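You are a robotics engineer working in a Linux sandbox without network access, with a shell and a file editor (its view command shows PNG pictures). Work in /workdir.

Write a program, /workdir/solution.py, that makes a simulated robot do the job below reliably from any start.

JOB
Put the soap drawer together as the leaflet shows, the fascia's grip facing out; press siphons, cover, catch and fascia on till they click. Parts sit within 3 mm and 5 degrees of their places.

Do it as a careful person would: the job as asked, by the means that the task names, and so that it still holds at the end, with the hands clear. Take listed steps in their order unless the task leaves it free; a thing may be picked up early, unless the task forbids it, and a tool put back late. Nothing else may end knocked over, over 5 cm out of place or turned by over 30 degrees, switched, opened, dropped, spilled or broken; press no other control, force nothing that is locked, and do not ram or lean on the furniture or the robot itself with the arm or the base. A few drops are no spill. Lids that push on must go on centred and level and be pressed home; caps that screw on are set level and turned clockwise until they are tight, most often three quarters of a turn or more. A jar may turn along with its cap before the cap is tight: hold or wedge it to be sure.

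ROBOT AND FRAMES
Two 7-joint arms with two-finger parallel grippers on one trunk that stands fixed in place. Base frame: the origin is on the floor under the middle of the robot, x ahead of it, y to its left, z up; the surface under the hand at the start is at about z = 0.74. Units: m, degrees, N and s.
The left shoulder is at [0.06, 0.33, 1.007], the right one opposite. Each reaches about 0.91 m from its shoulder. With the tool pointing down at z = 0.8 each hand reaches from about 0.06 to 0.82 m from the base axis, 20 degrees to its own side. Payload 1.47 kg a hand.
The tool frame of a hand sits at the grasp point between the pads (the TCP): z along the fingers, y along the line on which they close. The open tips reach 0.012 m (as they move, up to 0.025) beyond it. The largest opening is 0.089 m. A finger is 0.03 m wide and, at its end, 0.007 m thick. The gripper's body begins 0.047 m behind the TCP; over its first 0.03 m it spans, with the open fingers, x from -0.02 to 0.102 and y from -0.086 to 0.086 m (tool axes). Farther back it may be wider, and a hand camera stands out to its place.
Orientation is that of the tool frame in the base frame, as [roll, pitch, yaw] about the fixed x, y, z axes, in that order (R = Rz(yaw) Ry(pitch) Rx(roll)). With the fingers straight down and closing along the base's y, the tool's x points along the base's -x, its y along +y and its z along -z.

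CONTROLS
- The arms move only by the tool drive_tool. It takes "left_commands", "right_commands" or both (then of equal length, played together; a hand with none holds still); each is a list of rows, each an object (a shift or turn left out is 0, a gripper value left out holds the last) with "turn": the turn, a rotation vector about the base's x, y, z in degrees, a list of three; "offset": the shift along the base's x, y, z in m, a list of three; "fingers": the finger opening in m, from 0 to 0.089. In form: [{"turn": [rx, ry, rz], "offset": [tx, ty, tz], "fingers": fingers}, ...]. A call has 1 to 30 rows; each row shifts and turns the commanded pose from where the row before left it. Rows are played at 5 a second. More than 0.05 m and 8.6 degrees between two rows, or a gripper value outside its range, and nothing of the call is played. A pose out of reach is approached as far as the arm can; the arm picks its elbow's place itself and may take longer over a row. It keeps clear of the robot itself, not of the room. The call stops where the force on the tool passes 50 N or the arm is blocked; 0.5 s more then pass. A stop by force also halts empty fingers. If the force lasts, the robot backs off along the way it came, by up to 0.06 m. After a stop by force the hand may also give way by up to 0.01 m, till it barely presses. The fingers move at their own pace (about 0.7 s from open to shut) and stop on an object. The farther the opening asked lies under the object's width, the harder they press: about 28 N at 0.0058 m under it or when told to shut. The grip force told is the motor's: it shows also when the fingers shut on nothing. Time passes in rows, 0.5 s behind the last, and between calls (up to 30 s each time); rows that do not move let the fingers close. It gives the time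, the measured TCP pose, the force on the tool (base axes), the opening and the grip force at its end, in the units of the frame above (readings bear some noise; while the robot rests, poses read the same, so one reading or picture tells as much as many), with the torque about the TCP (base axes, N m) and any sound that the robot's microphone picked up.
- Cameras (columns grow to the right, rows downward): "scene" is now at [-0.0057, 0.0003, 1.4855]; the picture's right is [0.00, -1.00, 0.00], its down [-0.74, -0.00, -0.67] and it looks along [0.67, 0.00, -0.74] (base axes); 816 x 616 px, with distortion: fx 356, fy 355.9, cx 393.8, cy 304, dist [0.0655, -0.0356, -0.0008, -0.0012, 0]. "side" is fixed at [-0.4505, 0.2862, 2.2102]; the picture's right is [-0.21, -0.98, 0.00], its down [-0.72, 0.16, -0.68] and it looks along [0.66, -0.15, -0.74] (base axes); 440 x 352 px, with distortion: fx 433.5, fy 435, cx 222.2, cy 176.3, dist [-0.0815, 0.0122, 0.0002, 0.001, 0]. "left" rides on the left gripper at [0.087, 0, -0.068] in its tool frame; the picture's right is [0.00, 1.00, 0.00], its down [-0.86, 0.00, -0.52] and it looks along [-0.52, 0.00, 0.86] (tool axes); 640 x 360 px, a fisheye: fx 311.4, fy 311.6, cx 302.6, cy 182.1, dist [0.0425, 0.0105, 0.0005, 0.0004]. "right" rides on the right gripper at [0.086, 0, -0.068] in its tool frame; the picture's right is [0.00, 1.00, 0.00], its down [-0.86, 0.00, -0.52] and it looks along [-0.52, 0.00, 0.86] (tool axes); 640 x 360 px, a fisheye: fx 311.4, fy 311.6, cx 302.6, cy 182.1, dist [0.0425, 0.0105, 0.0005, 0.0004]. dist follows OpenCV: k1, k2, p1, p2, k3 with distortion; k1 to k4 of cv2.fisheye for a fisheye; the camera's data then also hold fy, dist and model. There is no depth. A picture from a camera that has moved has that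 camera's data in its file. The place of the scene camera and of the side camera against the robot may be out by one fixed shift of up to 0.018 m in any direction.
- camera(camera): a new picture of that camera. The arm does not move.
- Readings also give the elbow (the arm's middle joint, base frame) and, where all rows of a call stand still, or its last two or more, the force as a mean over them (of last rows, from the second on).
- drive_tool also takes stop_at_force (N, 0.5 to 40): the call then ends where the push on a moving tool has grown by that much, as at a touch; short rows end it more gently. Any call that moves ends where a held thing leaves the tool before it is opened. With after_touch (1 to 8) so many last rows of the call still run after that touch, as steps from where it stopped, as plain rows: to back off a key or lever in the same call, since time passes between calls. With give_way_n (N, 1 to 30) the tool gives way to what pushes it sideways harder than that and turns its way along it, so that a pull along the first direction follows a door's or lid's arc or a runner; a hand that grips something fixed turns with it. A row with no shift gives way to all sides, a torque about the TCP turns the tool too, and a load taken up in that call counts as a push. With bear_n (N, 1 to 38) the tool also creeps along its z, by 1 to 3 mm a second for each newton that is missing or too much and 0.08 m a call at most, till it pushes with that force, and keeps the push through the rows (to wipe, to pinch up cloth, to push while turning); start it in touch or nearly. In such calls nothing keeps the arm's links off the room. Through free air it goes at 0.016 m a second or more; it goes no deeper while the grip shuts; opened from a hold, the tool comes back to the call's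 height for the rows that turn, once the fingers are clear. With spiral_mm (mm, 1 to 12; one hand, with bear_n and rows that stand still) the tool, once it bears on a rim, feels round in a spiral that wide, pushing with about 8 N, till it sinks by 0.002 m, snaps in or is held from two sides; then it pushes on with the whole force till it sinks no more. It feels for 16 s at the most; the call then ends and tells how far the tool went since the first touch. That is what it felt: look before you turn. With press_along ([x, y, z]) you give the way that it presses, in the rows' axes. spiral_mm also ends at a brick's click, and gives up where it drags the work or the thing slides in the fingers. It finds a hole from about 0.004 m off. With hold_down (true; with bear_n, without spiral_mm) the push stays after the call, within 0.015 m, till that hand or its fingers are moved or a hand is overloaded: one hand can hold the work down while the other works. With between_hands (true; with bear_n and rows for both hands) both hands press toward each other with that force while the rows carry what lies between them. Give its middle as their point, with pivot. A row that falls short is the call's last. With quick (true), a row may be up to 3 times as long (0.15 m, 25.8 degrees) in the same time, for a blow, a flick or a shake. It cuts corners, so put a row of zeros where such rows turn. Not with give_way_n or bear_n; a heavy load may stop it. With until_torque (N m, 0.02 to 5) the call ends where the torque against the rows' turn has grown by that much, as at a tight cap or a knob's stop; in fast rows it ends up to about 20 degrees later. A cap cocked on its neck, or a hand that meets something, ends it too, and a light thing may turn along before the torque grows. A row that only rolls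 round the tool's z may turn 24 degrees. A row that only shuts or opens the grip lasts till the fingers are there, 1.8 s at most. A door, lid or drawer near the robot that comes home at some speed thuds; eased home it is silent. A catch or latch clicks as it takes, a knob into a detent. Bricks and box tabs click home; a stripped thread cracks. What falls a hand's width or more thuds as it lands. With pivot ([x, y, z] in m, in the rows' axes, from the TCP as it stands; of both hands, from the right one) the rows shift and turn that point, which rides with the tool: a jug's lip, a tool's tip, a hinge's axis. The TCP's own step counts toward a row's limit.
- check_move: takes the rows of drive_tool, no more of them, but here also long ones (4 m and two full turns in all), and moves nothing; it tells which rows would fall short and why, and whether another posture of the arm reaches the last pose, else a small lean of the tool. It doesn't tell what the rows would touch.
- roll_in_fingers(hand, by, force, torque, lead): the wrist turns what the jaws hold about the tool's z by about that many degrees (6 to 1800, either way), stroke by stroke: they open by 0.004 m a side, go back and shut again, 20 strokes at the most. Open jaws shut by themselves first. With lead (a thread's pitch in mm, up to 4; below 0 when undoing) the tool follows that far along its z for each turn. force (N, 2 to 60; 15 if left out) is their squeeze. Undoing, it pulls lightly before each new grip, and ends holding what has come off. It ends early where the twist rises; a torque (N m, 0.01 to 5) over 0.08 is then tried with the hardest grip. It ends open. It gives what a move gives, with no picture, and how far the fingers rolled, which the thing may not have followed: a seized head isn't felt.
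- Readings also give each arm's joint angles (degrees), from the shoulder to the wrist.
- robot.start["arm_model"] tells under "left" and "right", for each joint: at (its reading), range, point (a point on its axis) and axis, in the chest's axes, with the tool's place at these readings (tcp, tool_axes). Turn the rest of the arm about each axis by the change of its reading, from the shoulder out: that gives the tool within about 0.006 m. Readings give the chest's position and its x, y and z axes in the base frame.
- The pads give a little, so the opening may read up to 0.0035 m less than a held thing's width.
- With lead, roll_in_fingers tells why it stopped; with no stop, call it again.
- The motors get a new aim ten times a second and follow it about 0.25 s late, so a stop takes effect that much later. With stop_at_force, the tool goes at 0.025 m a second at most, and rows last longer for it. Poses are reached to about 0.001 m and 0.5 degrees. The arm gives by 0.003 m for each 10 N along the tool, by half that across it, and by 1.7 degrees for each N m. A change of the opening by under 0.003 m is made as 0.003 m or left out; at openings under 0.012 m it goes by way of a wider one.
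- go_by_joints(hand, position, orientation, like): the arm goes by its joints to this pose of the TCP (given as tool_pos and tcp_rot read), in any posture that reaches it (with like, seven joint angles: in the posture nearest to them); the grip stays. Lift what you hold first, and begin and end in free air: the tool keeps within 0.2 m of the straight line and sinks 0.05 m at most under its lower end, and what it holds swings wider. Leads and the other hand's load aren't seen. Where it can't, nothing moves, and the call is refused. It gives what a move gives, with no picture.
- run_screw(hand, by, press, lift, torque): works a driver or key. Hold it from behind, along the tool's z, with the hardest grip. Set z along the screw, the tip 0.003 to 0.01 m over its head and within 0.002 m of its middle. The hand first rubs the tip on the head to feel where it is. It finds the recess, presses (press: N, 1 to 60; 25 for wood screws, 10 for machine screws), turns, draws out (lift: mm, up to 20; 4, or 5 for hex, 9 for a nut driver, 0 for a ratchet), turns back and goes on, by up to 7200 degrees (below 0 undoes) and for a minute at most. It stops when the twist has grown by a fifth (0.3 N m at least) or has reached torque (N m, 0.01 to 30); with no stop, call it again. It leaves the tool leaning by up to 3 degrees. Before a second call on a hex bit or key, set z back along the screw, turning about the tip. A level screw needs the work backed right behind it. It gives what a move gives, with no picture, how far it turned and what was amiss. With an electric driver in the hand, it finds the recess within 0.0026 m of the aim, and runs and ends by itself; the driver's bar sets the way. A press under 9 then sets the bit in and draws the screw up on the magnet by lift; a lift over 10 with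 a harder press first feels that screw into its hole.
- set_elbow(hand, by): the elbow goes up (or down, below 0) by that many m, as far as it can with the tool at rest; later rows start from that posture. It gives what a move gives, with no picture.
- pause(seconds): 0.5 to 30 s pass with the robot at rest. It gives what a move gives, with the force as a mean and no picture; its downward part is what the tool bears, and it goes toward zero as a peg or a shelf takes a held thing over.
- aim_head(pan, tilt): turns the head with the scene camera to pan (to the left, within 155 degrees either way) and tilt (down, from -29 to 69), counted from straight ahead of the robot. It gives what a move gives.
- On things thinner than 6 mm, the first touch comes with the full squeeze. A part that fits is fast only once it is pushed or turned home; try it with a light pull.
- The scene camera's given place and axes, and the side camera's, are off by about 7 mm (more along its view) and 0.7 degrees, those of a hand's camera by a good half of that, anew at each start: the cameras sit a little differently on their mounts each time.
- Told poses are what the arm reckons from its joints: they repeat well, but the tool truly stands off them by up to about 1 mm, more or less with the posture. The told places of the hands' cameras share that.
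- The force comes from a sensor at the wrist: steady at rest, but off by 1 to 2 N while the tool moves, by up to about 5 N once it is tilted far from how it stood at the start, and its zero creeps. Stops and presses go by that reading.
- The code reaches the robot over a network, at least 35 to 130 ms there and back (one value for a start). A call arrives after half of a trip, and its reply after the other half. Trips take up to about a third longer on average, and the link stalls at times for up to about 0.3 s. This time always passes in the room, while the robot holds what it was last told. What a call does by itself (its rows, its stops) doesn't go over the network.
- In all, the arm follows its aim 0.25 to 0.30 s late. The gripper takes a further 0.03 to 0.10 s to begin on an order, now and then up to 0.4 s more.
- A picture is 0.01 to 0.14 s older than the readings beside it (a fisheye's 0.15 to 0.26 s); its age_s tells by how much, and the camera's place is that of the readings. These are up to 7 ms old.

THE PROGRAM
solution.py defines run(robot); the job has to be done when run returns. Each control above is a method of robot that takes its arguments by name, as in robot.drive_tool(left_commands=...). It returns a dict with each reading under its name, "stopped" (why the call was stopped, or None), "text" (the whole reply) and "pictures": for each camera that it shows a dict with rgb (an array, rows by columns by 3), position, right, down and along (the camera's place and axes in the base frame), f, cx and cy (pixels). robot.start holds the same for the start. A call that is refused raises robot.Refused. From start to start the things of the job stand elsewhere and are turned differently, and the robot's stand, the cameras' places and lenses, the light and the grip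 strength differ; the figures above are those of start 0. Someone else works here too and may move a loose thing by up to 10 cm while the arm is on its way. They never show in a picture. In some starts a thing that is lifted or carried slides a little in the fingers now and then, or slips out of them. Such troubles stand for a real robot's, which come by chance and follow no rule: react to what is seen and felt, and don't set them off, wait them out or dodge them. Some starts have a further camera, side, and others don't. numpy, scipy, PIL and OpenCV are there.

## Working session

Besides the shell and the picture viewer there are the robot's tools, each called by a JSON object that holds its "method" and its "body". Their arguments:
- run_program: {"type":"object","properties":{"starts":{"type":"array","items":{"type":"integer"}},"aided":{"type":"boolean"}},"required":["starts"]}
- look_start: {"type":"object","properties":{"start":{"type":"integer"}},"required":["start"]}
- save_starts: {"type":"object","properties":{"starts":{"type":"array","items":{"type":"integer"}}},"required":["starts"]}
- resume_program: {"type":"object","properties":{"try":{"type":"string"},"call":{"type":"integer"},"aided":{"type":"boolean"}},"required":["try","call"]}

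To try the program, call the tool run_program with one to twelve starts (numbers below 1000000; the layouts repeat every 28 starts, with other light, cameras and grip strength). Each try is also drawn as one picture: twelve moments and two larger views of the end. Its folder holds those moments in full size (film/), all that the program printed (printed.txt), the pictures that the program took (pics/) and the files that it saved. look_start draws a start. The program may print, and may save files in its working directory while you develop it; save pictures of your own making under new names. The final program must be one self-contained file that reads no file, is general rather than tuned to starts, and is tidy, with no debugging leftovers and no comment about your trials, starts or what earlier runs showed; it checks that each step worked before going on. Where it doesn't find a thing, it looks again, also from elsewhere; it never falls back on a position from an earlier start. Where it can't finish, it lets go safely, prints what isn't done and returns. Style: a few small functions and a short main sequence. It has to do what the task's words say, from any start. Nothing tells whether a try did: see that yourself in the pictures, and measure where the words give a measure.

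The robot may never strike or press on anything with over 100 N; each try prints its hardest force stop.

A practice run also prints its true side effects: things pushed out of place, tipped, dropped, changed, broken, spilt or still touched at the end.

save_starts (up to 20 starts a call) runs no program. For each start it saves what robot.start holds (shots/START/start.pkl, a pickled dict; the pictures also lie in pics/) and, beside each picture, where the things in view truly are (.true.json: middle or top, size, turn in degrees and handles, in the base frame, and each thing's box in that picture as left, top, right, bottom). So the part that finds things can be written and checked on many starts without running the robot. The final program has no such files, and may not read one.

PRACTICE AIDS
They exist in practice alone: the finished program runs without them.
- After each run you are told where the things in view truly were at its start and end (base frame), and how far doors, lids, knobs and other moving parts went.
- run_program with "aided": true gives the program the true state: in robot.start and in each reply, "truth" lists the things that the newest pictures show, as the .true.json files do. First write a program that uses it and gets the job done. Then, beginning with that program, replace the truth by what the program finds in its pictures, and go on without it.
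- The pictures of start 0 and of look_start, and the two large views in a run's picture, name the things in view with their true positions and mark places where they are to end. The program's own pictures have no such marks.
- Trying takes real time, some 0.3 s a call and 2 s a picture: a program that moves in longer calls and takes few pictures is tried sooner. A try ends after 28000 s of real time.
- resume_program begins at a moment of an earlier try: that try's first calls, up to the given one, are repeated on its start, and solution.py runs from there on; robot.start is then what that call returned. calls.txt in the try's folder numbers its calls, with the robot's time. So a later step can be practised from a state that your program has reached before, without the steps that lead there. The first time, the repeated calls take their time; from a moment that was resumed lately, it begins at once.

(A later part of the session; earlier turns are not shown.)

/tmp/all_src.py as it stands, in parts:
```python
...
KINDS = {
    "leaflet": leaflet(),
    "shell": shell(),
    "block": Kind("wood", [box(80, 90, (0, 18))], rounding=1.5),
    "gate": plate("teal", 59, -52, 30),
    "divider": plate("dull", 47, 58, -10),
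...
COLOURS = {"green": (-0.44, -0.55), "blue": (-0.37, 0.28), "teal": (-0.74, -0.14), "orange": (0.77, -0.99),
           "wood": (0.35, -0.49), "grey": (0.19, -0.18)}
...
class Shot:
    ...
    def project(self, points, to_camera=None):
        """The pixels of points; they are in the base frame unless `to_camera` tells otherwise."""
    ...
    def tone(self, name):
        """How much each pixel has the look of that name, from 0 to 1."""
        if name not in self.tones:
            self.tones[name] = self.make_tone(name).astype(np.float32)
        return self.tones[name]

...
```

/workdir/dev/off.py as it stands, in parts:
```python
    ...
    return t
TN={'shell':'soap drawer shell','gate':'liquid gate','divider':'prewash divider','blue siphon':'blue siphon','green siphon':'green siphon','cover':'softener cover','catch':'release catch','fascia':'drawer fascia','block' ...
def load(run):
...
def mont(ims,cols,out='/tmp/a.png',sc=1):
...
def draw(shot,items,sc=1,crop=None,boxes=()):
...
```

```bash
cd /workdir; ls runs; ls runs/010_start17; cat runs/010_start17/log.txt | cut -c1-200 | head -220
```

```text
003_start2
004_start0
005_start9
006_start9
007_start9
008_start2
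008_start8
008_start9
009_start0
009_start1
009_start10
009_start12
009_start3
009_start8
010_start11
010_start17
010_start3
calls.txt
film
film.png
log.pkl
log.txt
pics
printed.txt
replies.txt
solution.py
[ 24|c20|p3]   see leaflet s0.63 e0.0 up1 (923.8 -100.5) y-97 sure 
[ 24|c20|p3]   see shell s0.52 e0.0 up1 | s0.37 e0.0 up1 (601.9 12.9) y64 sure true(609 14 26 y64 t0)
[ 24|c20|p3]   see block s0.65 e0.0 up1 | s0.41 e0.0 up1 (568.3 269.6) y91 sure true(565 276 9 y1 t0)
[ 24|c20|p3]   see block s0.65 e0.0 up1 (568.3 269.6) y91 sure true(565 276 9 y1 t0)
[ 24|c20|p3]   see gate s0.67 e0.0 up1 (545.5 269.4) y91 sure true(543 275 38 y-89 t0)
[ 24|c20|p3]   see block s0.66 e0.0 up1 (568.3 269.6) y91 sure true(565 276 9 y1 t0)
[ 24|c20|p3]   see divider s0.74 e0.0 up1 (590.2 269.5) y91 sure true(587 276 38 y-89 t0)
[ 24|c20|p3]   see cover s0.87 e0.0 up1 (491.6 -244.2) y151 sure true(495 -243 13 y151 t0)
[ 24|c20|p3]   see fascia s0.85 e0.9 up0 (915.4 235.5) y106 sure true(908 242 11 y106 t87)
[ 24|c20|p3]   see green siphon s0.85 e0.0 up0 | s0.86 e-0.4 up0 (714.2 -253.8) y-160  true(716 -253 12 y112 t90)
[ 24|c20|p3]   see blue siphon s0.77 e0.0 up0 | s0.77 e0.0 up0 (650.5 224.2) y102  true(646 230 10 y12 t90)
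[ 24|c20|p3]   see catch s0.58 e0.6 up0 | s0.74 e0.0 up0 | s0.74 e0.0 up0 | s0.72 e0.0 up1 | s0.64 e0.0 up0 | s0.64 e0.0 up0 (640.0 -183.1) y53  true(643 -183 9 y52 t90)
[ 45|c24|p4]   see shell s0.86 e0.0 up1 (598.5 15.6) y64 sure true(609 14 26 y64 t0)
[ 51|c28|p5]   see shell s0.74 e0.0 up1 (596.6 22.3) y64 sure true(609 14 26 y64 t0)
[ 57|c32|p6]   see shell s0.76 e0.0 up1 (604.0 20.0) y64 sure true(609 14 26 y64 t0)
[ 61|c36|p7]   see shell s0.66 e0.0 up1 (600.7 23.8) y64 sure true(609 14 26 y64 t0)
[ 61|c36|p7] mount right True 4 (3.4 -0.8 1.9 | 0.0 0.1 -0.2) table 740.13 (599.3 19.5 0.0 | -0.0 0.0 64.6) sup 0.90
[ 71|c42|p8]   see shell s0.84 e0.0 up1 (604.7 19.4) y64 sure true(609 14 26 y64 t0)
[ 77|c46|p9]   see shell s0.84 e0.0 up1 (593.0 14.1) y64 sure true(609 14 26 y64 t0)
[ 87|c51|p10]   see shell s0.82 e0.0 up1 (594.7 27.4) y64 sure true(609 14 26 y64 t0)
[ 90|c55|p11]   see shell s0.90 e0.0 up1 (598.4 27.9) y64 sure true(609 14 26 y64 t0)
[ 90|c55|p11] mount left True 4 (0.9 3.7 4.3 | -0.4 0.4 0.2) table 740.00 (597.5 20.2 0.0 | -0.0 0.0 64.1) sup 0.89
[ 90|c55|p11]   see block s0.72 e0.0 up1 (564.8 277.1) y91 sure true(565 276 9 y1 t0)
[ 90|c55|p11]   see block s0.72 e0.0 up1 (564.8 277.1) y91 sure true(565 276 9 y1 t0)
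[ 90|c55|p11]   see gate s0.64 e0.0 up1 (542.6 276.4) y91 sure true(543 275 38 y-89 t0)
[ 90|c55|p11]   see block s0.73 e0.0 up1 (564.8 277.1) y91 sure true(565 276 9 y1 t0)
[ 90|c55|p11]   see divider s0.76 e0.0 up1 (587.0 276.8) y91 sure true(587 276 38 y-89 t0)
[ 90|c55|p11]   see cover s0.86 e0.0 up1 (496.1 -243.7) y152 sure true(495 -243 13 y151 t0)
[ 90|c55|p11]   see fascia s0.88 e0.9 up0 (907.0 241.7) y106 sure true(908 242 11 y106 t87)
[ 90|c55|p11]   see green siphon s0.85 e0.0 up0 | s0.86 e-0.3 up0 (717.8 -252.1) y-160  true(716 -253 12 y112 t90)
[ 90|c55|p11]   see blue siphon s0.75 e0.0 up0 | s0.75 e0.0 up0 (646.8 231.6) y-79  true(646 230 10 y12 t90)
[ 90|c55|p11]   see catch s0.66 e0.6 up0 | s0.57 e0.5 up0 (643.6 -181.5) y-34  true(643 -183 9 y52 t90)
[ 90|c55|p11] MOVE shell l c0.7 lean 0>0 w3 g0.0 at(480,60)
[112|c59|p12]   see shell s0.90 e0.0 up1 (598.0 20.2) y64 sure true(609 14 26 y64 t0)
[124|c67|p12]     left drive_tool stopped: stopped in row 6 (left hand): the force on the tool changed by as much as was asked; the commanded pose now li 
[129|c73|p13]   see shell s0.92 e0.0 up1 (479.0 59.8) y64 sure true(491 54 26 y64 t0)
[139|c79|p14]   see green siphon s0.68 e0.0 up0 | s0.49 e0.0 up1 (717.3 -253.5) y-158  true(716 -253 12 y112 t90)
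[145|c83|p15]   see green siphon s0.61 e0.8 up0 (717.4 -253.5) y-157 sure true(716 -253 12 y112 t90)
[145|c83|p15] MOVE green siphon r c2.9 lean 45>45 w24 g1.1 at(410,-120)
[155|c87|p16]   see green siphon s0.80 e0.0 up0 (717.3 -253.3) y-158 sure true(716 -253 12 y112 t90)
[162|c92|p17]   hold green siphon w23.9 s0.82 d [-1.7 -0.2  0.7] [-0.  -1.9  0. ] true(717 -253 12 y34 t90)
[170|c97|p18]   hold green siphon w23.9 s0.73 d [ 0.9  0.4 -0.4] [-0.   0.8  0.1] true(411 -121 54 y0 t2)
[186|c107|p19]   see green siphon s0.80 e0.0 up1 (409.6 -120.4) y28 sure true(410 -120 18 y0 t0)
[186|c107|p19] INSERT green siphon l c0.3 lean 0>0 w24 g0.0 at(444,84)
[190|c111|p20]   see green siphon s0.87 e0.0 up1 (409.3 -120.2) y28 sure true(410 -120 18 y0 t0)
[196|c116|p21]   hold green siphon w23.7 s0.77 d [-1.8  0.5  1.7] [-0.1 -1.9  0. ] true(409 -121 19 y1 t0)
[202|c121|p22]   hold green siphon w23.7 s0.69 d [0.2 0.3 0.8] [ 0.1  2.3 -0. ] true(444 83 80 y-40 t2)
[202|c121|p22]   refit s0.83 [-0.5 -0.3  0.2] [ 0.3  0.  -0. ]
[203|c122|p22] SEAT green siphon goal (443.4 81.2 55.8 | -179.4 0.2 116.2) at (444.1 81.4 110.5 | -179.6 0.3 116.6)
[208|c123|p22]     left drive_tool stopped: stopped in row 24 (left hand): the force on the tool changed by as much as was asked; the commanded pose now l 
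[208|c123|p22] SEAT touched [-0.3 -0.1  0.7] [-0.2 -0.1  0.9]
[212|c126|p23]     left drive_tool stopped: stopped in row 8 (left hand): the force on the tool changed by as much as was asked; the commanded pose now li 
[212|c126|p23] SEAT pressed [ 0.7 -1.   0.7] [-0.2  0.3  1.3]
[214|c127|p23]     left drive_tool stopped: stopped in row 8 (left hand): the force on the tool changed by as much as was asked; the commanded pose now li ['heard: snap']
[214|c127|p23] SEAT pressed [ 0.1 -0.4 -0.8] [-0.4  0.6 -1.6]
[216|c128|p23]     left drive_tool stopped: stopped in row 8 (left hand): the force on the tool changed by as much as was asked; the commanded pose now li 
[216|c128|p23] SEAT pressed [ 0.6 -0.9 -0.8] [-0.4  0.3  0.3]
[221|c134|p25] DONE green siphon true(444 81 27 y-40 t0) true(490 52 26 y64 t0)
[227|c138|p26]   see blue siphon s0.64 e0.0 up0 (645.7 230.6) y101 sure true(646 230 10 y12 t90)
[227|c138|p26] MOVE blue siphon l c1.4 lean 0>0 w20 g0.0 at(380,-72)
[232|c142|p27]   see blue siphon s0.59 e0.0 up0 (645.9 230.8) y101 sure true(646 230 10 y12 t90)
[237|c147|p28]   hold blue siphon w20.0 s0.62 d [-1.  -0.3  1.1] [ 0.   1.2 -0.2] true(646 231 10 y-95 t90)
[246|c152|p29]   hold blue siphon w20.0 s0.54 d [-0.1  0.3  0.1] [ 0.  -1.   0.1] true(380 -91 45 y-103 t91)
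[254|c160|p30]   see blue siphon s0.50 e0.0 up0 (377.2 -90.5) y0 sure true(378 -91 10 y180 t90)
[254|c160|p30] MOVE blue siphon l c1.8 lean 28>62 w20 g0.7 at(380,-90)
[264|c164|p31]   see blue siphon s0.64 e0.0 up0 | s0.42 e0.9 up0 (377.3 -90.7) y-0  true(378 -91 10 y180 t90)
[270|c169|p32]   hold blue siphon w19.6 s0.65 d [-0.6  0.3  0.8] [0.  1.  0.1] true(378 -91 10 y179 t90)
[278|c174|p33]   hold blue siphon w19.6 s0.65 d [-0.4 -0.4 -0.6] [-0.   0.2 -0.1] true(379 -90 55 y-139 t0)
[289|c182|p34]   see blue siphon s0.71 e0.0 up1 (380.7 -88.5) y0 sure true(381 -90 18 y-139 t0)
[289|c182|p34] INSERT blue siphon l c0.3 lean 0>0 w20 g0.0 at(528,42)
[293|c186|p35]   see blue siphon s0.74 e0.0 up1 (380.3 -88.2) y2 sure true(381 -90 18 y-139 t0)
[299|c191|p36]   hold blue siphon w19.6 s0.56 d [-1.1 -0.3  1.7] [ 0.1 -2.   0. ] true(380 -90 19 y-139 t0)
[305|c196|p37]   hold blue siphon w19.6 s0.50 d [-0.4 -0.1  0.2] [ 0.1 -0.2  0. ] true(528 41 80 y-153 t2)
[305|c196|p37]   refit s0.89 [-0.2 -0.9 -0. ] [-0.3  0.   0.2]
[306|c197|p37] SEAT blue siphon goal (528.1 41.4 55.0 | -178.1 1.1 -64.0) at (528.0 41.2 109.0 | -178.4 0.9 -63.6)
[311|c198|p37]     left drive_tool stopped: stopped in row 23 (left hand): the force on the tool changed by as much as was asked; the commanded pose now l 
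[311|c198|p37] SEAT touched [ 0.2 -0.7  2.1] [-0.1 -0.2  0.5]
[315|c201|p38]     left drive_tool stopped: stopped in row 8 (left hand): the force on the tool changed by as much as was asked; the commanded pose now li 
[315|c201|p38] SEAT pressed [ 0.7 -1.   2. ] [-0.6  0.   1.2]
[317|c202|p38]     left drive_tool stopped: stopped in row 9 (left hand): the force on the tool changed by as much as was asked; the commanded pose now li 
[317|c202|p38] SEAT pressed [ 0.6 -0.8  1.9] [-0.5  0.4  1.1]
[319|c203|p38]     left drive_tool stopped: stopped in row 8 (left hand): the force on the tool changed by as much as was asked; the commanded pose now li 
[319|c203|p38] SEAT pressed [ 0.4 -0.9  2. ] [-0.5 -0.1  1.2]
[324|c209|p40] DONE blue siphon true(528 40 28 y-157 t0) true(490 52 26 y64 t0)
[327|c213|p41]   see block s0.83 e0.0 up1 (564.3 277.1) y91 sure true(565 276 9 y1 t0)
[327|c213|p41]   see divider s0.85 e0.0 up1 (586.2 277.2) y90 sure true(587 276 38 y-89 t0)
[327|c213|p41] INSERT divider l c0.6 lean 0>0 w28 g0.0 at(513,106)
[333|c217|p42]   see block s0.83 e0.0 up1 (564.7 276.5) y91 sure true(565 276 9 y1 t0)
[333|c217|p42]   see divider s0.85 e0.0 up1 (586.7 276.6) y91 sure true(587 276 38 y-89 t0)
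[340|c222|p43]   hold divider w28.1 s0.68 d [ 0.4 -0.2 -4.9] [ 0.  -9.3  0.1] true(587 276 38 y-89 t0)
[345|c227|p44]   hold divider w28.1 s0.29 d [0. 0. 0.] [0. 0. 0.] true(512 106 89 y-116 t9)
[345|c227|p44]   refit s0.90 [-0.8 -0.3  0.2] [ 0.2  0.1 -0.1]
[346|c228|p44] SEAT divider goal (506.2 108.5 75.8 | 176.1 8.2 26.3) at (506.4 108.2 132.3 | 176.2 7.9 26.7)
[348|c229|p44]     left drive_tool stopped: stopped in row 4 (left hand): the force on the tool changed by as much as was asked; the commanded pose now li 
[348|c229|p44] SEAT touched [ 0.5 -0.7 53.4] [ 0.2 -0.1 -0.6]
[352|c235|p46] DONE divider true(472 125 7 y-115 t88) true(490 52 26 y64 t0)
[356|c239|p47]   see block s0.86 e0.0 up1 (564.2 276.3) y90 sure true(565 276 9 y1 t0)
[356|c239|p47]   see gate s0.54 e0.0 up1 | s0.30 e0.0 up1 (542.7 276.0) y90 sure true(543 276 38 y-89 t0)
[356|c239|p47] INSERT gate l c0.4 lean 0>0 w28 g0.0 at(428,25)
[360|c243|p48]   see block s0.80 e0.0 up1 (564.1 276.2) y90 sure true(565 276 9 y1 t0)
[360|c243|p48]   see gate s0.51 e0.0 up1 (542.5 275.9) y91 sure true(543 276 38 y-89 t0)
[366|c248|p49]   hold gate w28.1 s0.41 d [ 0.  -0.1 -1.8] [ 0.  -3.4  0.1] true(543 275 38 y-89 t0)
[372|c253|p50]   hold gate w28.1 s0.91 d [0.9 0.2 2.2] [-0.1 -2.2 -0. ] true(428 25 93 y-116 t4)
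[372|c253|p50]   refit s0.85 [ 0.5 -1.   0.2] [-0.2  0.1 -0.1]
[374|c256|p51]   hold gate w28.1 s0.89 d [ 0.1  0.1 -0.1] [-0.  -0.2 -0. ] true(427 24 95 y-116 t6)
[374|c256|p51]   refit s0.86 [-0.1  0.   0.3] [-0.2  0.1  0. ]
[375|c257|p51] SEAT gate goal (423.7 26.6 82.0 | 177.4 4.9 26.2) at (424.0 26.7 139.2 | 177.4 4.8 26.2)
[378|c258|p51]     left drive_tool stopped: stopped in row 14 (left hand): the force on the tool changed by as much as was asked; the commanded pose now l 
[378|c258|p51] SEAT touched [-0.4 -0.2 28.8] [ 0.2 -0.3  0.1]
[383|c264|p53] DONE gate true(429 23 38 y-116 t0) true(490 52 26 y64 t0)
[394|c270|p54]   see cover s0.74 e0.0 up1 (496.2 -243.9) y152 sure true(495 -243 13 y151 t0)
[394|c270|p54] INSERT cover r c0.7 lean 0>0 w12 g0.0 at(529,39)
[398|c274|p55]   see cover s0.72 e0.0 up1 (496.8 -242.7) y152 sure true(495 -243 13 y151 t0)
[404|c279|p56]   hold cover w12.0 s0.82 d [-0.2 -0.5  0. ] [-0.1 -0.5 -0.2] true(496 -244 14 y151 t0)
[411|c284|p57]   hold cover w12.0 s0.80 d [ 0.9  0.3 -0.1] [-0.1 -0.5 -0.1] true(529 39 74 y-116 t1)
[411|c284|p57]   refit s0.84 [ 1.7 -0.4 -0.6] [ 0.1 -0.1  0.5]
[412|c285|p57] SEAT cover goal (529.6 39.4 81.8 | 179.7 0.7 25.9) at (530.2 39.7 98.3 | 179.5 0.8 26.0)
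[414|c286|p57]     right drive_tool stopped: stopped in row 8 (right hand): the force on the tool changed by as much as was asked; the commanded pose now l 
[414|c286|p57] SEAT touched [-0.4  0.6  2.6] [0.9 0.5 0.9]
[418|c289|p58]     right drive_tool stopped: stopped in row 10 (right hand): the force on the tool changed by as much as was asked; the commanded pose now  
[418|c289|p58] SEAT pressed [-0.4  0.7  2.5] [0.5 0.  1.8]
[420|c290|p58]     right drive_tool stopped: stopped in row 9 (right hand): the force on the tool changed by as much as was asked; the commanded pose now l ['heard: snap']
[420|c290|p58] SEAT pressed [-0.5  0.4  1.3] [ 0.8  0.3 -1.1]
[423|c291|p58]     right drive_tool stopped: stopped in row 10 (right hand): the force on the tool changed by as much as was asked; the commanded pose now  
[423|c291|p58] SEAT pressed [-0.4  0.6  1.3] [1.3 0.  0.6]
[428|c297|p60] DONE cover true(530 40 57 y-116 t0) true(490 52 26 y64 t0)
[435|c301|p61]   see catch s0.61 e0.9 up0 (643.1 -182.8) y53 sure true(643 -183 9 y52 t90)
[435|c301|p61] MOVE catch r c3.6 lean 28>62 w24 g0.7 at(410,-120)
[446|c305|p62]   see catch s0.70 e0.0 up0 | s0.47 e0.9 up0 (644.5 -183.7) y53  true(643 -183 9 y52 t90)
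[452|c310|p63]   hold catch w23.9 s0.74 d [ 0.4 -0.   0.7] [ 0.   0.8 -0.1] true(643 -183 9 y53 t90)
[462|c316|p64]   hold catch w23.9 s0.54 d [-1.3  0.  -0.9] [ 0.   0.7 -0. ] true(411 -120 47 y-120 t1)
[466|c318|p64]     right drive_tool stopped: stopped in row 6 (right hand): the force on the tool changed by as much as was asked; the commanded pose now l 
[482|c326|p65]   see catch s0.54 e0.0 up0 | s0.49 e0.0 up1 | s0.45 e0.0 up0 | s0.45 e0.0 up0 | s0.41 e0.0 up0 | s0.41 e0.0 up0 | s0.40 e0.0 up1 | s0.37 e0.0 up0 | s0.54 e-0.5 up0 | s0.43 e-0.2 up0 (40
[488|c330|p66]   see catch s0.58 e0.0 up1 | s0.45 e0.0 up1 | s0.44 e0.0 up0 | s0.44 e0.0 up0 | s0.43 e0.0 up0 | s0.41 e0.0 up0 | s0.43 e-0.1 up0 | s0.44 e-0.2 up0 (408.9 -118.8) y62  true(410 -120 13 
[502|c336|p67]   see catch s0.31 e0.9 up0 | s0.62 e0.0 up1 (408.4 -118.6) y51  true(410 -120 13 y-120 t0)
[516|c342|p68]   see catch s0.26 e0.9 up0 | s0.58 e0.0 up1 | s0.29 e0.5 up0 (409.0 -118.7) y49  true(410 -120 13 y-120 t0)
[516|c342|p68] MOVE catch r c0.7 lean 0>0 w24 g0.0 at(397,-120)
[531|c348|p69]   see catch s0.59 e0.0 up0 | s0.56 e0.0 up1 | s0.59 e-0.1 up0 | s0.50 e0.0 up0 | s0.50 e0.0 up0 | s0.44 e0.0 up1 | s0.43 e0.0 up0 (404.1 -113.9) y62  true(410 -120 13 y-120 t0)
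[531|c348|p69] !! Failed: the catch is not where it was
[531|c348|p69] FAILED the catch is not where it was
[534|c352|p70]   see catch s0.61 e0.0 up0 | s0.60 e0.0 up1 | s0.46 e0.0 up0 | s0.45 e0.0 up0 | s0.35 e0.2 up0 | s0.44 e0.0 up0 | s0.44 e0.0 up0 | s0.61 e-0.4 up0 (407.8 -118.0) y58  true(410 -120 13 y
[545|c358|p71]   see catch s0.45 e0.0 up1 | s0.42 e0.0 up1 | s0.42 e0.0 up0 | s0.40 e0.0 up0 | s0.36 e0.1 up0 | s0.35 e0.0 up0 | s0.35 e0.0 up0 (409.0 -119.2) y172  true(410 -120 13 y-120 t0)
[560|c364|p72]   see catch s0.33 e0.9 up0 | s0.34 e0.8 up0 (410.3 -119.1) y-21  true(410 -120 13 y-120 t0)
[565|c368|p73]   see catch s0.39 e0.8 up0 | s0.32 e0.6 up0 (413.5 -121.8) y-120  true(410 -120 13 y-120 t0)
[565|c368|p73] MOVE catch r c0.9 lean 0>0 w24 g0.0 at(404,-109)
[575|c372|p74]   see catch s0.63 e0.0 up0 | s0.62 e0.0 up1 | s0.38 e0.4 up0 | s0.58 e0.0 up0 | s0.58 e0.0 up0 | s0.45 e0.0 up0 | s0.45 e0.0 up0 | s0.63 e-0.4 up0 | s0.40 e0.0 up1 | s0.39 e0.0 up0 (407
[575|c372|p74] !! Failed: the catch is not where it was
[575|c372|p74] FAILED the catch is not where it was
[586|c378|p75]   see catch s0.62 e0.0 up0 | s0.62 e0.0 up0 | s0.56 e0.0 up0 | s0.55 e0.0 up1 | s0.50 e0.0 up1 | s0.49 e0.0 up0 | s0.49 e0.0 up0 | s0.48 e-0.1 up-1 | s0.43 e0.0 up0 (409.0 -119.3) y70  
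[597|c383|p76]   see catch s0.39 e0.9 up0 (413.7 -120.0) y-17 sure true(410 -120 13 y-120 t0)
[597|c383|p76] MOVE catch l c2.2 lean 28>62 w24 g0.7 at(410,-120)
[597|c384|p76]     cannot follow left (401.5 -159.2 80.1 | -153.1 8.0 105.3) [ 159.3  -99.3  -82.6  122.8 -108.7   87.8  167.6]
[597|c385|p76]     cannot follow left (401.5 -159.2 80.1 | -153.1 8.0 105.3) [ 159.3  -99.3  -82.6  122.8 -108.7   87.8  167.6]
[597|c386|p76]     cannot follow left (401.5 -159.2 80.1 | -153.1 8.0 105.3) [ 159.3  -99.3  -82.6  122.8 -108.7   87.8  167.6]
[597|c387|p76]     cannot follow left (401.5 -159.2 80.1 | -153.1 8.0 105.3) [ 159.3  -99.3  -82.6  122.8 -108.7   87.8  167.6]
[597|c388|p76]     cannot follow left (401.5 -159.2 80.1 | -153.1 8.0 105.3) [ 159.3  -99.3  -82.6  122.8 -108.7   87.8  167.6]
[597|c389|p76]     cannot follow left (401.5 -159.2 80.1 | -153.1 8.0 105.3) [ 159.3  -99.3  -82.6  122.8 -108.7   87.8  167.6]
[615|c395|p77]   see catch s0.48 e0.0 up0 | s0.71 e0.1 up-1 | s0.61 e0.0 up0 | s0.58 e0.0 up1 (409.5 -117.1) y-12  true(410 -120 13 y-120 t0)
[621|c398|p77] !! Failed: the fingers missed the catch
[621|c398|p77] FAILED the fingers missed the catch
[626|c404|p78]   see catch s0.51 e0.0 up1 | s0.50 e0.0 up0 | s0.50 e0.0 up0 | s0.48 e0.0 up1 | s0.46 e0.0 up0 | s0.46 e0.0 up0 | s0.46 e0.0 up0 | s0.45 e0.0 up0 | s0.52 e-0.2 up0 (408.5 -116.1) y79  t
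[634|c408|p79]   see catch s0.60 e0.0 up1 | s0.61 e-0.4 up0 | s0.39 e0.0 up1 | s0.36 e0.0 up0 (408.6 -115.6) y79  true(410 -116 13 y-101 t0)
[650|c415|p80]   see catch s0.33 e0.8 up0 | s0.34 e0.6 up0 | s0.52 e0.0 up1 (412.7 -116.8) y-99  true(410 -116 13 y-101 t0)
[654|c419|p81]   see catch s0.35 e0.8 up0 | s0.24 e0.8 up0 | s0.32 e0.5 up0 (412.7 -116.8) y-100  true(410 -116 13 y-101 t0)
[654|c419|p81] MOVE catch r c0.9 lean 0>0 w24 g0.0 at(421,-114)
[663|c423|p82]   see catch s0.58 e0.0 up0 | s0.58 e0.0 up0 | s0.57 e0.0 up1 | s0.56 e0.0 up0 | s0.37 e0.3 up0 | s0.49 e0.0 up0 | s0.49 e0.0 up0 | s0.36 e0.0 up1 | s0.36 e0.0 up0 (409.0 -117.2) y79  tr
[663|c423|p82] !! Failed: the catch is not where it was
[663|c423|p82] FAILED the catch is not where it was
[674|c429|p83]   see catch s0.66 e0.0 up0 | s0.61 e0.0 up1 | s0.61 e-0.3 up-1 | s0.41 e0.0 up0 (409.0 -116.4) y79  true(410 -116 13 y-101 t0)
[687|c435|p84]   see catch s0.29 e0.9 up0 | s0.56 e0.0 up0 | s0.50 e0.0 up1 (408.2 -112.1) y5  true(410 -116 13 y-101 t0)
[699|c441|p85]   see catch s0.51 e0.0 up1 | s0.39 e0.0 up0 | s0.48 e-0.2 up0 | s0.31 e0.1 up0 | s0.33 e0.0 up0 | s0.31 e0.0 up0 | s0.34 e-0.1 up0 | s0.27 e0.0 up1 (409.9 -116.3) y85  true(410 -116 13 
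[711|c447|p86]   see catch s0.48 e0.0 up1 | s0.44 e-0.2 up0 | s0.26 e0.0 up1 | s0.35 e-0.2 up0 (410.1 -116.5) y84  true(410 -116 13 y-101 t0)
[711|c447|p86] INSERT catch l c0.6 lean 0>0 w24 g0.0 at(397,103)
[723|c453|p87]   see catch s0.69 e0.0 up1 | s0.63 e0.0 up0 | s0.27 e0.7 up0 | s0.61 e0.0 up0 | s0.61 e0.0 up0 (409.1 -116.0) y79  true(410 -116 13 y-101 t0)
[729|c458|p88]   hold catch w23.9 s0.69 d [ 0.8 -0.2  0. ] [-0.   1.4  0. ] true(410 -116 13 y-101 t0)
[735|c463|p89]   hold catch w23.9 s0.58 d [-0.1  0.   0.7] [-0. -3.  0.] true(396 103 73 y-116 t2)
[735|c463|p89]   refit s0.87 [-1.1  0.7 -0.2] [ 0.2 -0.1 -0.6]
[737|c466|p90]   hold catch w23.9 s0.65 d [ 0.3  0.1 -0.9] [ 0.  -1.2 -0. ] true(396 104 74 y-116 t1)
[737|c466|p90]   refit s0.87 [ 0.1 -0.2  0. ] [ 0.1 -0.  -0. ]
[738|c467|p90] SEAT catch goal (394.0 105.6 78.8 | 179.0 2.3 26.2) at (393.8 106.4 102.6 | 179.0 2.6 25.9)
[741|c468|p90]     left drive_tool stopped: stopped in row 11 (left hand): the force on the tool changed by as much as was asked; the commanded pose now l 
[741|c468|p90] SEAT touched [ 0.5 -0.3  2.4] [0.  0.  0.8]
[744|c471|p91]     left drive_tool stopped: stopped in row 8 (left hand): the force on the tool changed by as much as was asked; the commanded pose now li 
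[744|c471|p91] SEAT pressed [ 0.4 -0.5  2.4] [0.2 0.3 1.7]
[746|c472|p91]     left drive_tool stopped: stopped in row 7 (left hand): the force on the tool changed by as much as was asked; the commanded pose now li 
[746|c472|p91] SEAT pressed [ 0.4 -0.5  2.3] [0.  0.3 1.8]
[748|c473|p91]     left drive_tool stopped: stopped in row 8 (left hand): the force on the tool changed by as much as was asked; the commanded pose now li 
[748|c473|p91] SEAT pressed [ 0.4 -0.6  2.3] [ 0.1 -0.1  1.9]
[753|c479|p93] DONE catch true(397 104 52 y-116 t0) true(491 52 26 y64 t0)
[758|c483|p94]   see fascia s0.93 e0.9 up0 (906.6 242.7) y106 sure true(908 242 11 y106 t87)
[758|c483|p94] DRAG fascia left (852.5 316.1 48.7 | 177.3 24.9 -83.5) [-109.4   11.3]
[773|c487|p94] !! Failed: the fascia was not felt
[773|c487|p94] FAILED the fascia was not felt
[775|c489|p94] !! Failed: the left hand did not arrive: it fell short
[775|c489|p94] CRASH Traceback (most recent call last):
  File "solution.py", line 1410, in run
    advance(bench, name)
    ~~~~~~~^^^^^^^^^^^^^
  File "solution.py", line 1384, in advance
    return drag(bench, name, *plan)
  File "solution.py", line 1442, in g
    r=f(*a,**k)
  File "solution.py", line 1319, in drag
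    raise Failed(f"the {name} was not felt")
<run_path>.Failed: the fascia was not felt

During handling of the above exception, another exception occurred:

Traceback (most recent call last):
  File "solution.py", line 1483, in run
    try: _run(robot)
         ~~~~^^^^^^^
  File "solution.py", line 1413, in run
    recover(bench)
    ~~~~~~~^^^^^^^
  File "solution.py", line 1394, in recover
    arm.move(backed(arm.pose))
    ~~~~~~~~^^^^^^^^^^^^^^^^^^
  File "solution.py", line 649, in move
    raise Failed(f"the {self.side} hand did not arrive: {stopped or 'it fell short'}")
```

View /workdir/start0/pics/000_scene.png

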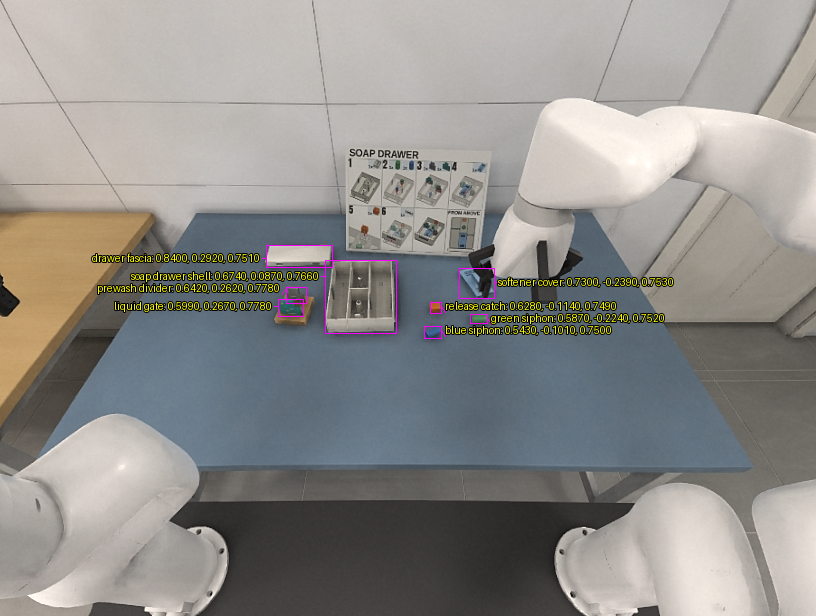

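```bash
cd /workdir/dev; cat > /tmp/t.py <<'E'
from off import *
S=load('010_start17')
ims=[]
for i in [61,62,63,64,65,66,67,68,69,72,76,80,88,89,91,93]:
    s=S[i]; o=[o for o in s.log['truth'] if o['name']=='release catch']
    c=np.array(o[0]['centre'])*1000-(0,0,740) if o else np.array([410,-120,13])
    p=s.project(c[None])[0]; x,y=np.clip(p-50,0,(540,260)).astype(int)
    im=cv2.resize(s.rgb[y:y+100,x:x+100],None,fx=3,fy=3,interpolation=cv2.INTER_CUBIC); cv2.putText(im,str(i),(4,14),0,0.5,(255,255,0),1); ims.append(im)
mont(ims,4)
print(S[61].log['truth'])
E
python3 - < /tmp/t.py
```

```text
[{'name': 'soap drawer shell', 'centre': [0.49, 0.052, 0.766], 'size': [0.178, 0.244, 0.052], 'yaw': 64.0, 'tilt': 0, 'foot_top_z': [0.74, 0.792]}, {'name': 'liquid gate', 'centre': [0.43, 0.024, 0.778], 'size': [0.059, 0.007, 0.068], 'yaw': -116.0, 'tilt': 0, 'foot_top_z': [0.744, 0.812]}, {'name': 'prewash divider', 'centre': [0.473, 0.125, 0.747], 'size': [0.047, 0.007, 0.068], 'yaw': -115.0, 'tilt': 88, 'foot_top_z': [0.742, 0.752]}, {'name': 'blue siphon', 'centre': [0.529, 0.041, 0.768], 'size': [0.02, 0.02, 0.037], 'yaw': -157.0, 'tilt': 0, 'foot_top_z': [0.749, 0.786]}, {'name': 'green siphon', 'centre': [0.445, 0.081, 0.767], 'size': [0.024, 0.024, 0.037], 'yaw': -40.0, 'tilt': 0, 'foot_top_z': [0.748, 0.785]}, {'name': 'softener cover', 'centre': [0.53, 0.04, 0.797], 'size': [0.055, 0.111, 0.026], 'yaw': -116.0, 'tilt': 0, 'foot_top_z': [0.784, 0.81]}, {'name': 'release catch', 'centre': [0.643, -0.183, 0.749], 'size': [0.024, 0.018, 0.026], 'yaw': 52.0, 'tilt': 90, 'foot_top_z': [0.74, 0.758]}, {'name': 'drawer fascia', 'centre': [0.908, 0.242, 0.751], 'size': [0.19, 0.025, 0.072], 'yaw': 106.0, 'tilt': 87, 'foot_top_z': [0.737, 0.766]}, {'name': 'soap drawer leaflet',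 'centre': [0.941, -0.104, 0.873], 'size': [0.42, 0.193, 0.265], 'yaw': -97.0, 'tilt': 0, 'foot_top_z': [0.74, 1.005]}, {'name': 'slotted block', 'centre': [0.565, 0.276, 0.749], 'size': [0.09, 0.08, 0.018], 'yaw': 1.0, 'tilt': 0, 'foot_top_z': [0.74, 0.758]}]
```

View /tmp/a.png

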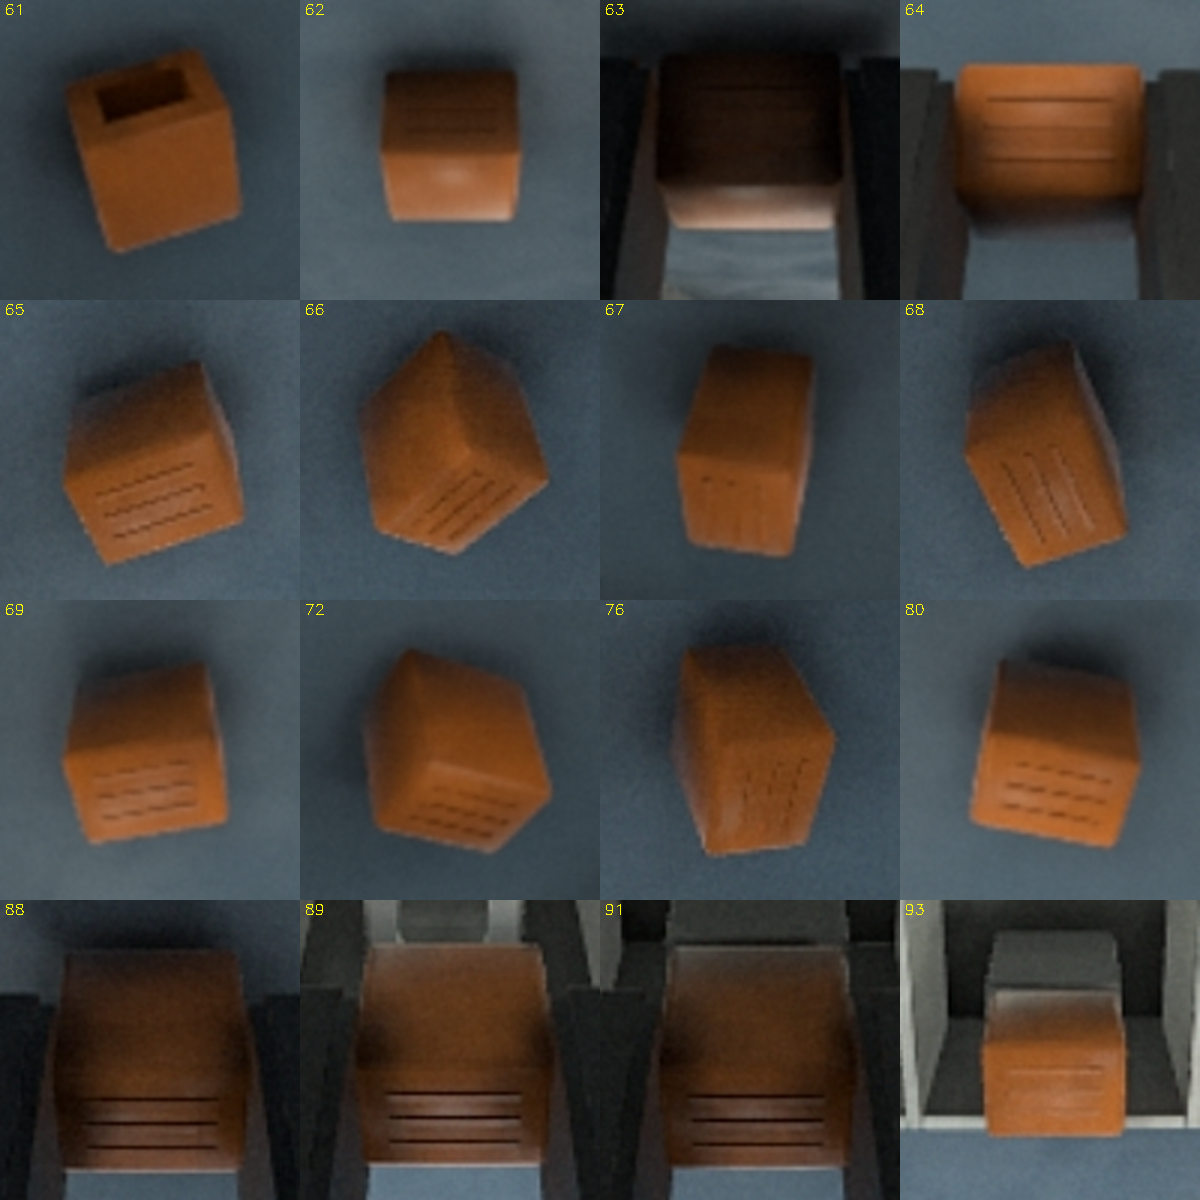

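```bash
cd /workdir/dev; cat > /tmp/t.py <<'E'
from off import *
S=load('010_start17')
ims=[]
for i in [61,62,63,65,66,67,68,72,76,88,89,93]:
    s=S[i]; o=[o for o in s.log['truth'] if o['name']=='release catch']
    c=np.array(o[0]['centre'])*1000-(0,0,740) if o else np.array([410,-120,13])
    p=s.project(c[None])[0]; x,y=np.clip(p-50,0,(540,260)).astype(int)
    col=np.array(COLOURS['orange']); share=s.tone('chroma')@col/(col@col)
    for im in (s.tone('orange')*255,):
        im=cv2.resize(im[y:y+100,x:x+100],None,fx=2,fy=2,interpolation=cv2.INTER_CUBIC); cv2.putText(im,str(i),(4,14),0,0.5,(255,255,0),1); ims.append(im)
    im=cv2.applyColorMap(np.uint8(np.clip(share[y:y+100,x:x+100]*200+40,0,255)),cv2.COLORMAP_TURBO)[...,::-1]
    ims.append(cv2.resize(im,None,fx=2,fy=2,interpolation=cv2.INTER_CUBIC))
mont(ims,6)
E
python3 - < /tmp/t.py; grep -n "hold\|left the tool\|Failed\|SEAT\|DONE" ../runs/010_start3/log.txt | cut -c1-170 | head -70
```

```text
36:[145|c71|p14]   hold green siphon w24.1 s0.57 d [-0.9  0.3 -0.7] [-0.1  1.7 -0.3] true(451 -179 12 y152 t90)
37:[157|c77|p15]   hold green siphon w24.1 s0.72 d [-0.5  0.1  1.2] [-0.  -1.3 -0. ] true(410 -120 54 y-29 t2)
42:[186|c96|p18]   hold green siphon w23.4 s0.78 d [-0.1 -0.4 -0.2] [ 0.1 -3.6  0. ] true(410 -121 19 y-30 t0)
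43:[192|c101|p19]   hold green siphon w23.4 s0.68 d [-0.4 -0.1  0.5] [ 0.1 -0.1  0. ] true(470 98 78 y-11 t3)
45:[193|c102|p19] SEAT green siphon goal (469.5 95.8 53.4 | 176.9 -1.6 114.7) at (469.1 95.5 107.2 | 176.5 -1.3 114.9)
47:[198|c103|p19] SEAT touched [0.4 0.4 2.4] [0.5 0.  0.9]
49:[202|c106|p20] SEAT pressed [1.  0.1 2.5] [0.5 0.8 1.6]
51:[204|c107|p20] SEAT pressed [ 0.9 -0.2  2.5] [-0.1  0.6  1.9]
53:[206|c108|p20] SEAT pressed [ 0.8 -0.2  2.5] [0.2 0.8 1.4]
54:[211|c114|p22] DONE green siphon true(470 96 28 y-12 t0) true(517 68 26 y66 t0)
58:[237|c127|p25]   hold blue siphon w19.9 s0.42 d [-0.1  0.1  1.1] [0.  0.  0.1] true(643 397 10 y36 t90)
59:[248|c133|p26]   hold blue siphon w19.9 s0.73 d [ 0.2 -0.5 -0.9] [0.  0.4 0.1] true(560 421 55 y90 t0)
65:[281|c158|p31]   hold blue siphon w19.9 s0.75 d [-2.5  0.4  2.3] [-0.1  0.1  0. ] true(560 420 19 y90 t0)
66:[288|c163|p32]   hold blue siphon w19.9 s0.67 d [ 0.5 -0.4 -0.6] [ 0.1 -0.2  0. ] true(555 55 81 y11 t0)
68:[289|c164|p32] SEAT blue siphon goal (554.4 54.6 55.1 | -179.9 0.0 114.8) at (554.7 54.8 109.3 | 179.9 0.0 114.7)
70:[292|c165|p32] SEAT touched [ 0.2 -0.1 29.7] [0.2 0.3 0.1]
72:[296|c168|p33] SEAT pressed [ 0.8 -0.4 29. ] [0.1 0.1 0.3]
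73:[299|c169|p33] SEAT pressed [ 0.2 -0.5 17. ] [ 0.4 -0.1  0.4]
74:[302|c170|p33] SEAT pressed [ 0.6 -0.8  5.2] [0.2 0.  0.3]
75:[307|c176|p35] DONE blue siphon true(556 57 28 y13 t0) true(517 68 26 y66 t0)
83:[328|c193|p39]   hold divider w28.0 s0.44 d [-0.6  0.3  0.1] [-0.2 -2.   0. ] true(633 269 38 y-109 t0)
84:[333|c198|p40]   hold divider w28.0 s0.31 d [-0.1  0.2 -1. ] [0. 1. 0.] true(538 122 95 y-114 t2)
86:[334|c199|p40] SEAT divider goal (539.8 120.3 80.5 | 179.9 1.0 25.0) at (540.1 119.3 138.0 | 179.9 1.3 25.2)
88:[340|c200|p40] SEAT touched [ 0.2 -0.   1.2] [ 0.3 -0.3  0.6]
89:[345|c206|p42] DONE divider true(540 121 38 y-115 t0) true(517 67 26 y65 t0)
95:[358|c219|p45]   hold gate w28.0 s0.37 d [ 0.2  0.4 -1.5] [-0.  -4.4 -0.2] true(591 283 38 y-109 t0)
96:[364|c224|p46]   hold gate w28.0 s0.89 d [0.8 0.1 3.1] [-0.1 -0.8  0.5] true(456 39 93 y-116 t5)
98:[366|c227|p47]   hold gate w28.0 s0.88 d [-0.6 -0.1  0.1] [-0.1 -0.1  0.5] true(457 38 96 y-115 t5)
100:[367|c228|p47] SEAT gate goal (454.1 38.5 83.3 | 177.7 4.8 24.5) at (454.3 38.6 140.6 | 178.1 4.9 24.5)
102:[371|c229|p47] SEAT touched [ 0.4 -0.3 26.1] [ 0.5 -0.2  0.2]
103:[376|c235|p49] DONE gate true(459 38 38 y-115 t0) true(518 67 26 y65 t0)
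107:[397|c250|p52]   hold cover w11.9 s0.77 d [-0.3 -0.9 -1. ] [ 0.1 -1.3 -0.6] true(621 -171 13 y-68 t0)
108:[402|c253|p52]     right drive_tool stopped: stopped in row 14 (right hand): the held thing left the tool; the commanded pose is now the measured one 
109:[402|c253|p52] !! Failed: the right hand did not arrive: stopped in row 14 (right hand): the held thing left the tool; the commanded pose is now the measured one
110:[402|c253|p52] FAILED the right hand did not arrive: stopped in row 14 (right hand): the held thing left the tool; the commanded pose is now the measured one
120:    travel(bench, arm, lifted(move.target @ inv(arm.held.hold), 60 - seat[2, 3]))
126:    raise Failed(f"the {self.side} hand did not arrive: {stopped or 'it fell short'}")
127:<run_path>.Failed: the right hand did not arrive: stopped in row 14 (right hand): the held thing left the tool; the commanded pose is now the measured one
```

View /tmp/a.png

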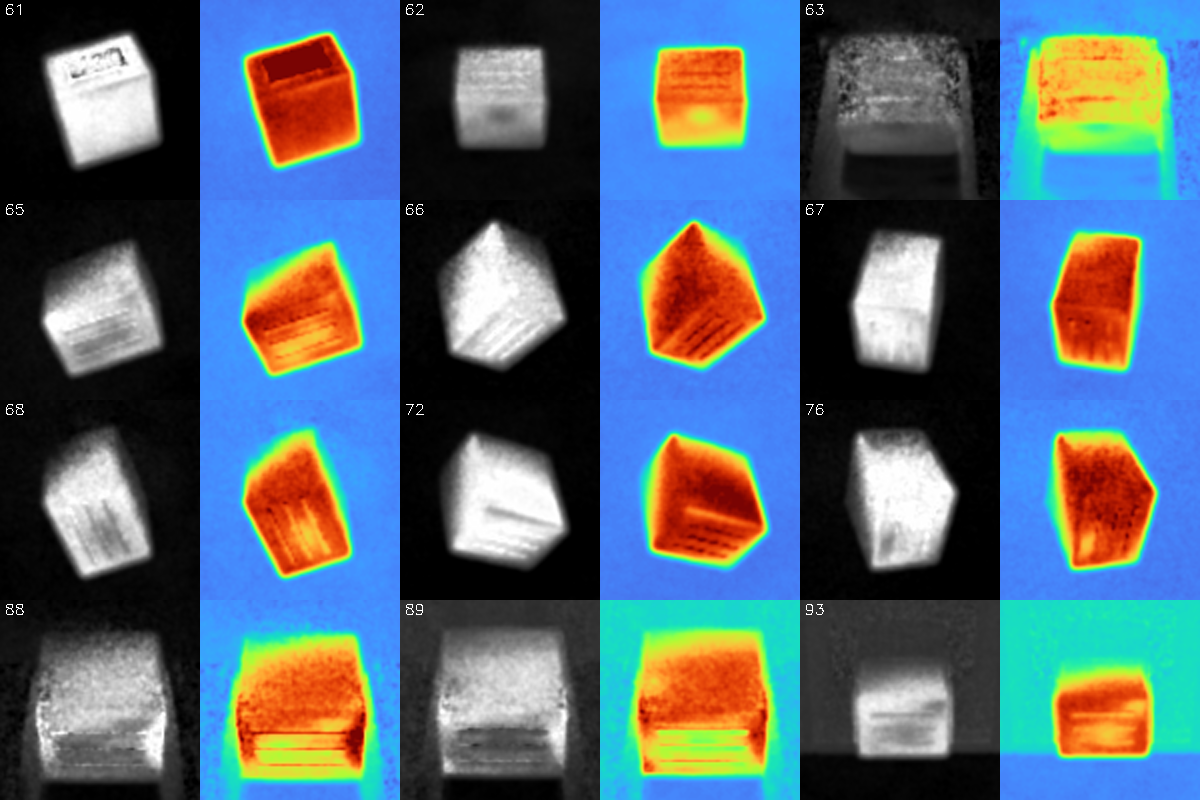

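```bash
cd /workdir/dev; cat > /tmp/t.py <<'E'
from off import *
ims=[]
for run,pairs in (('010_start17',[(43,44),(49,50)]),('010_start3',[(39,40),(45,46)])):
    S=load(run)
    for a,b in pairs:
        name,hold=S[a].log['held']
        for i in (a,b):
            s=S[i]; ims.append(draw(s,[(KINDS[name],s.tool@hold)],2.4,(400,400)))
mont(ims,4)
E
python3 - < /tmp/t.py
```

```text
(no output)
```

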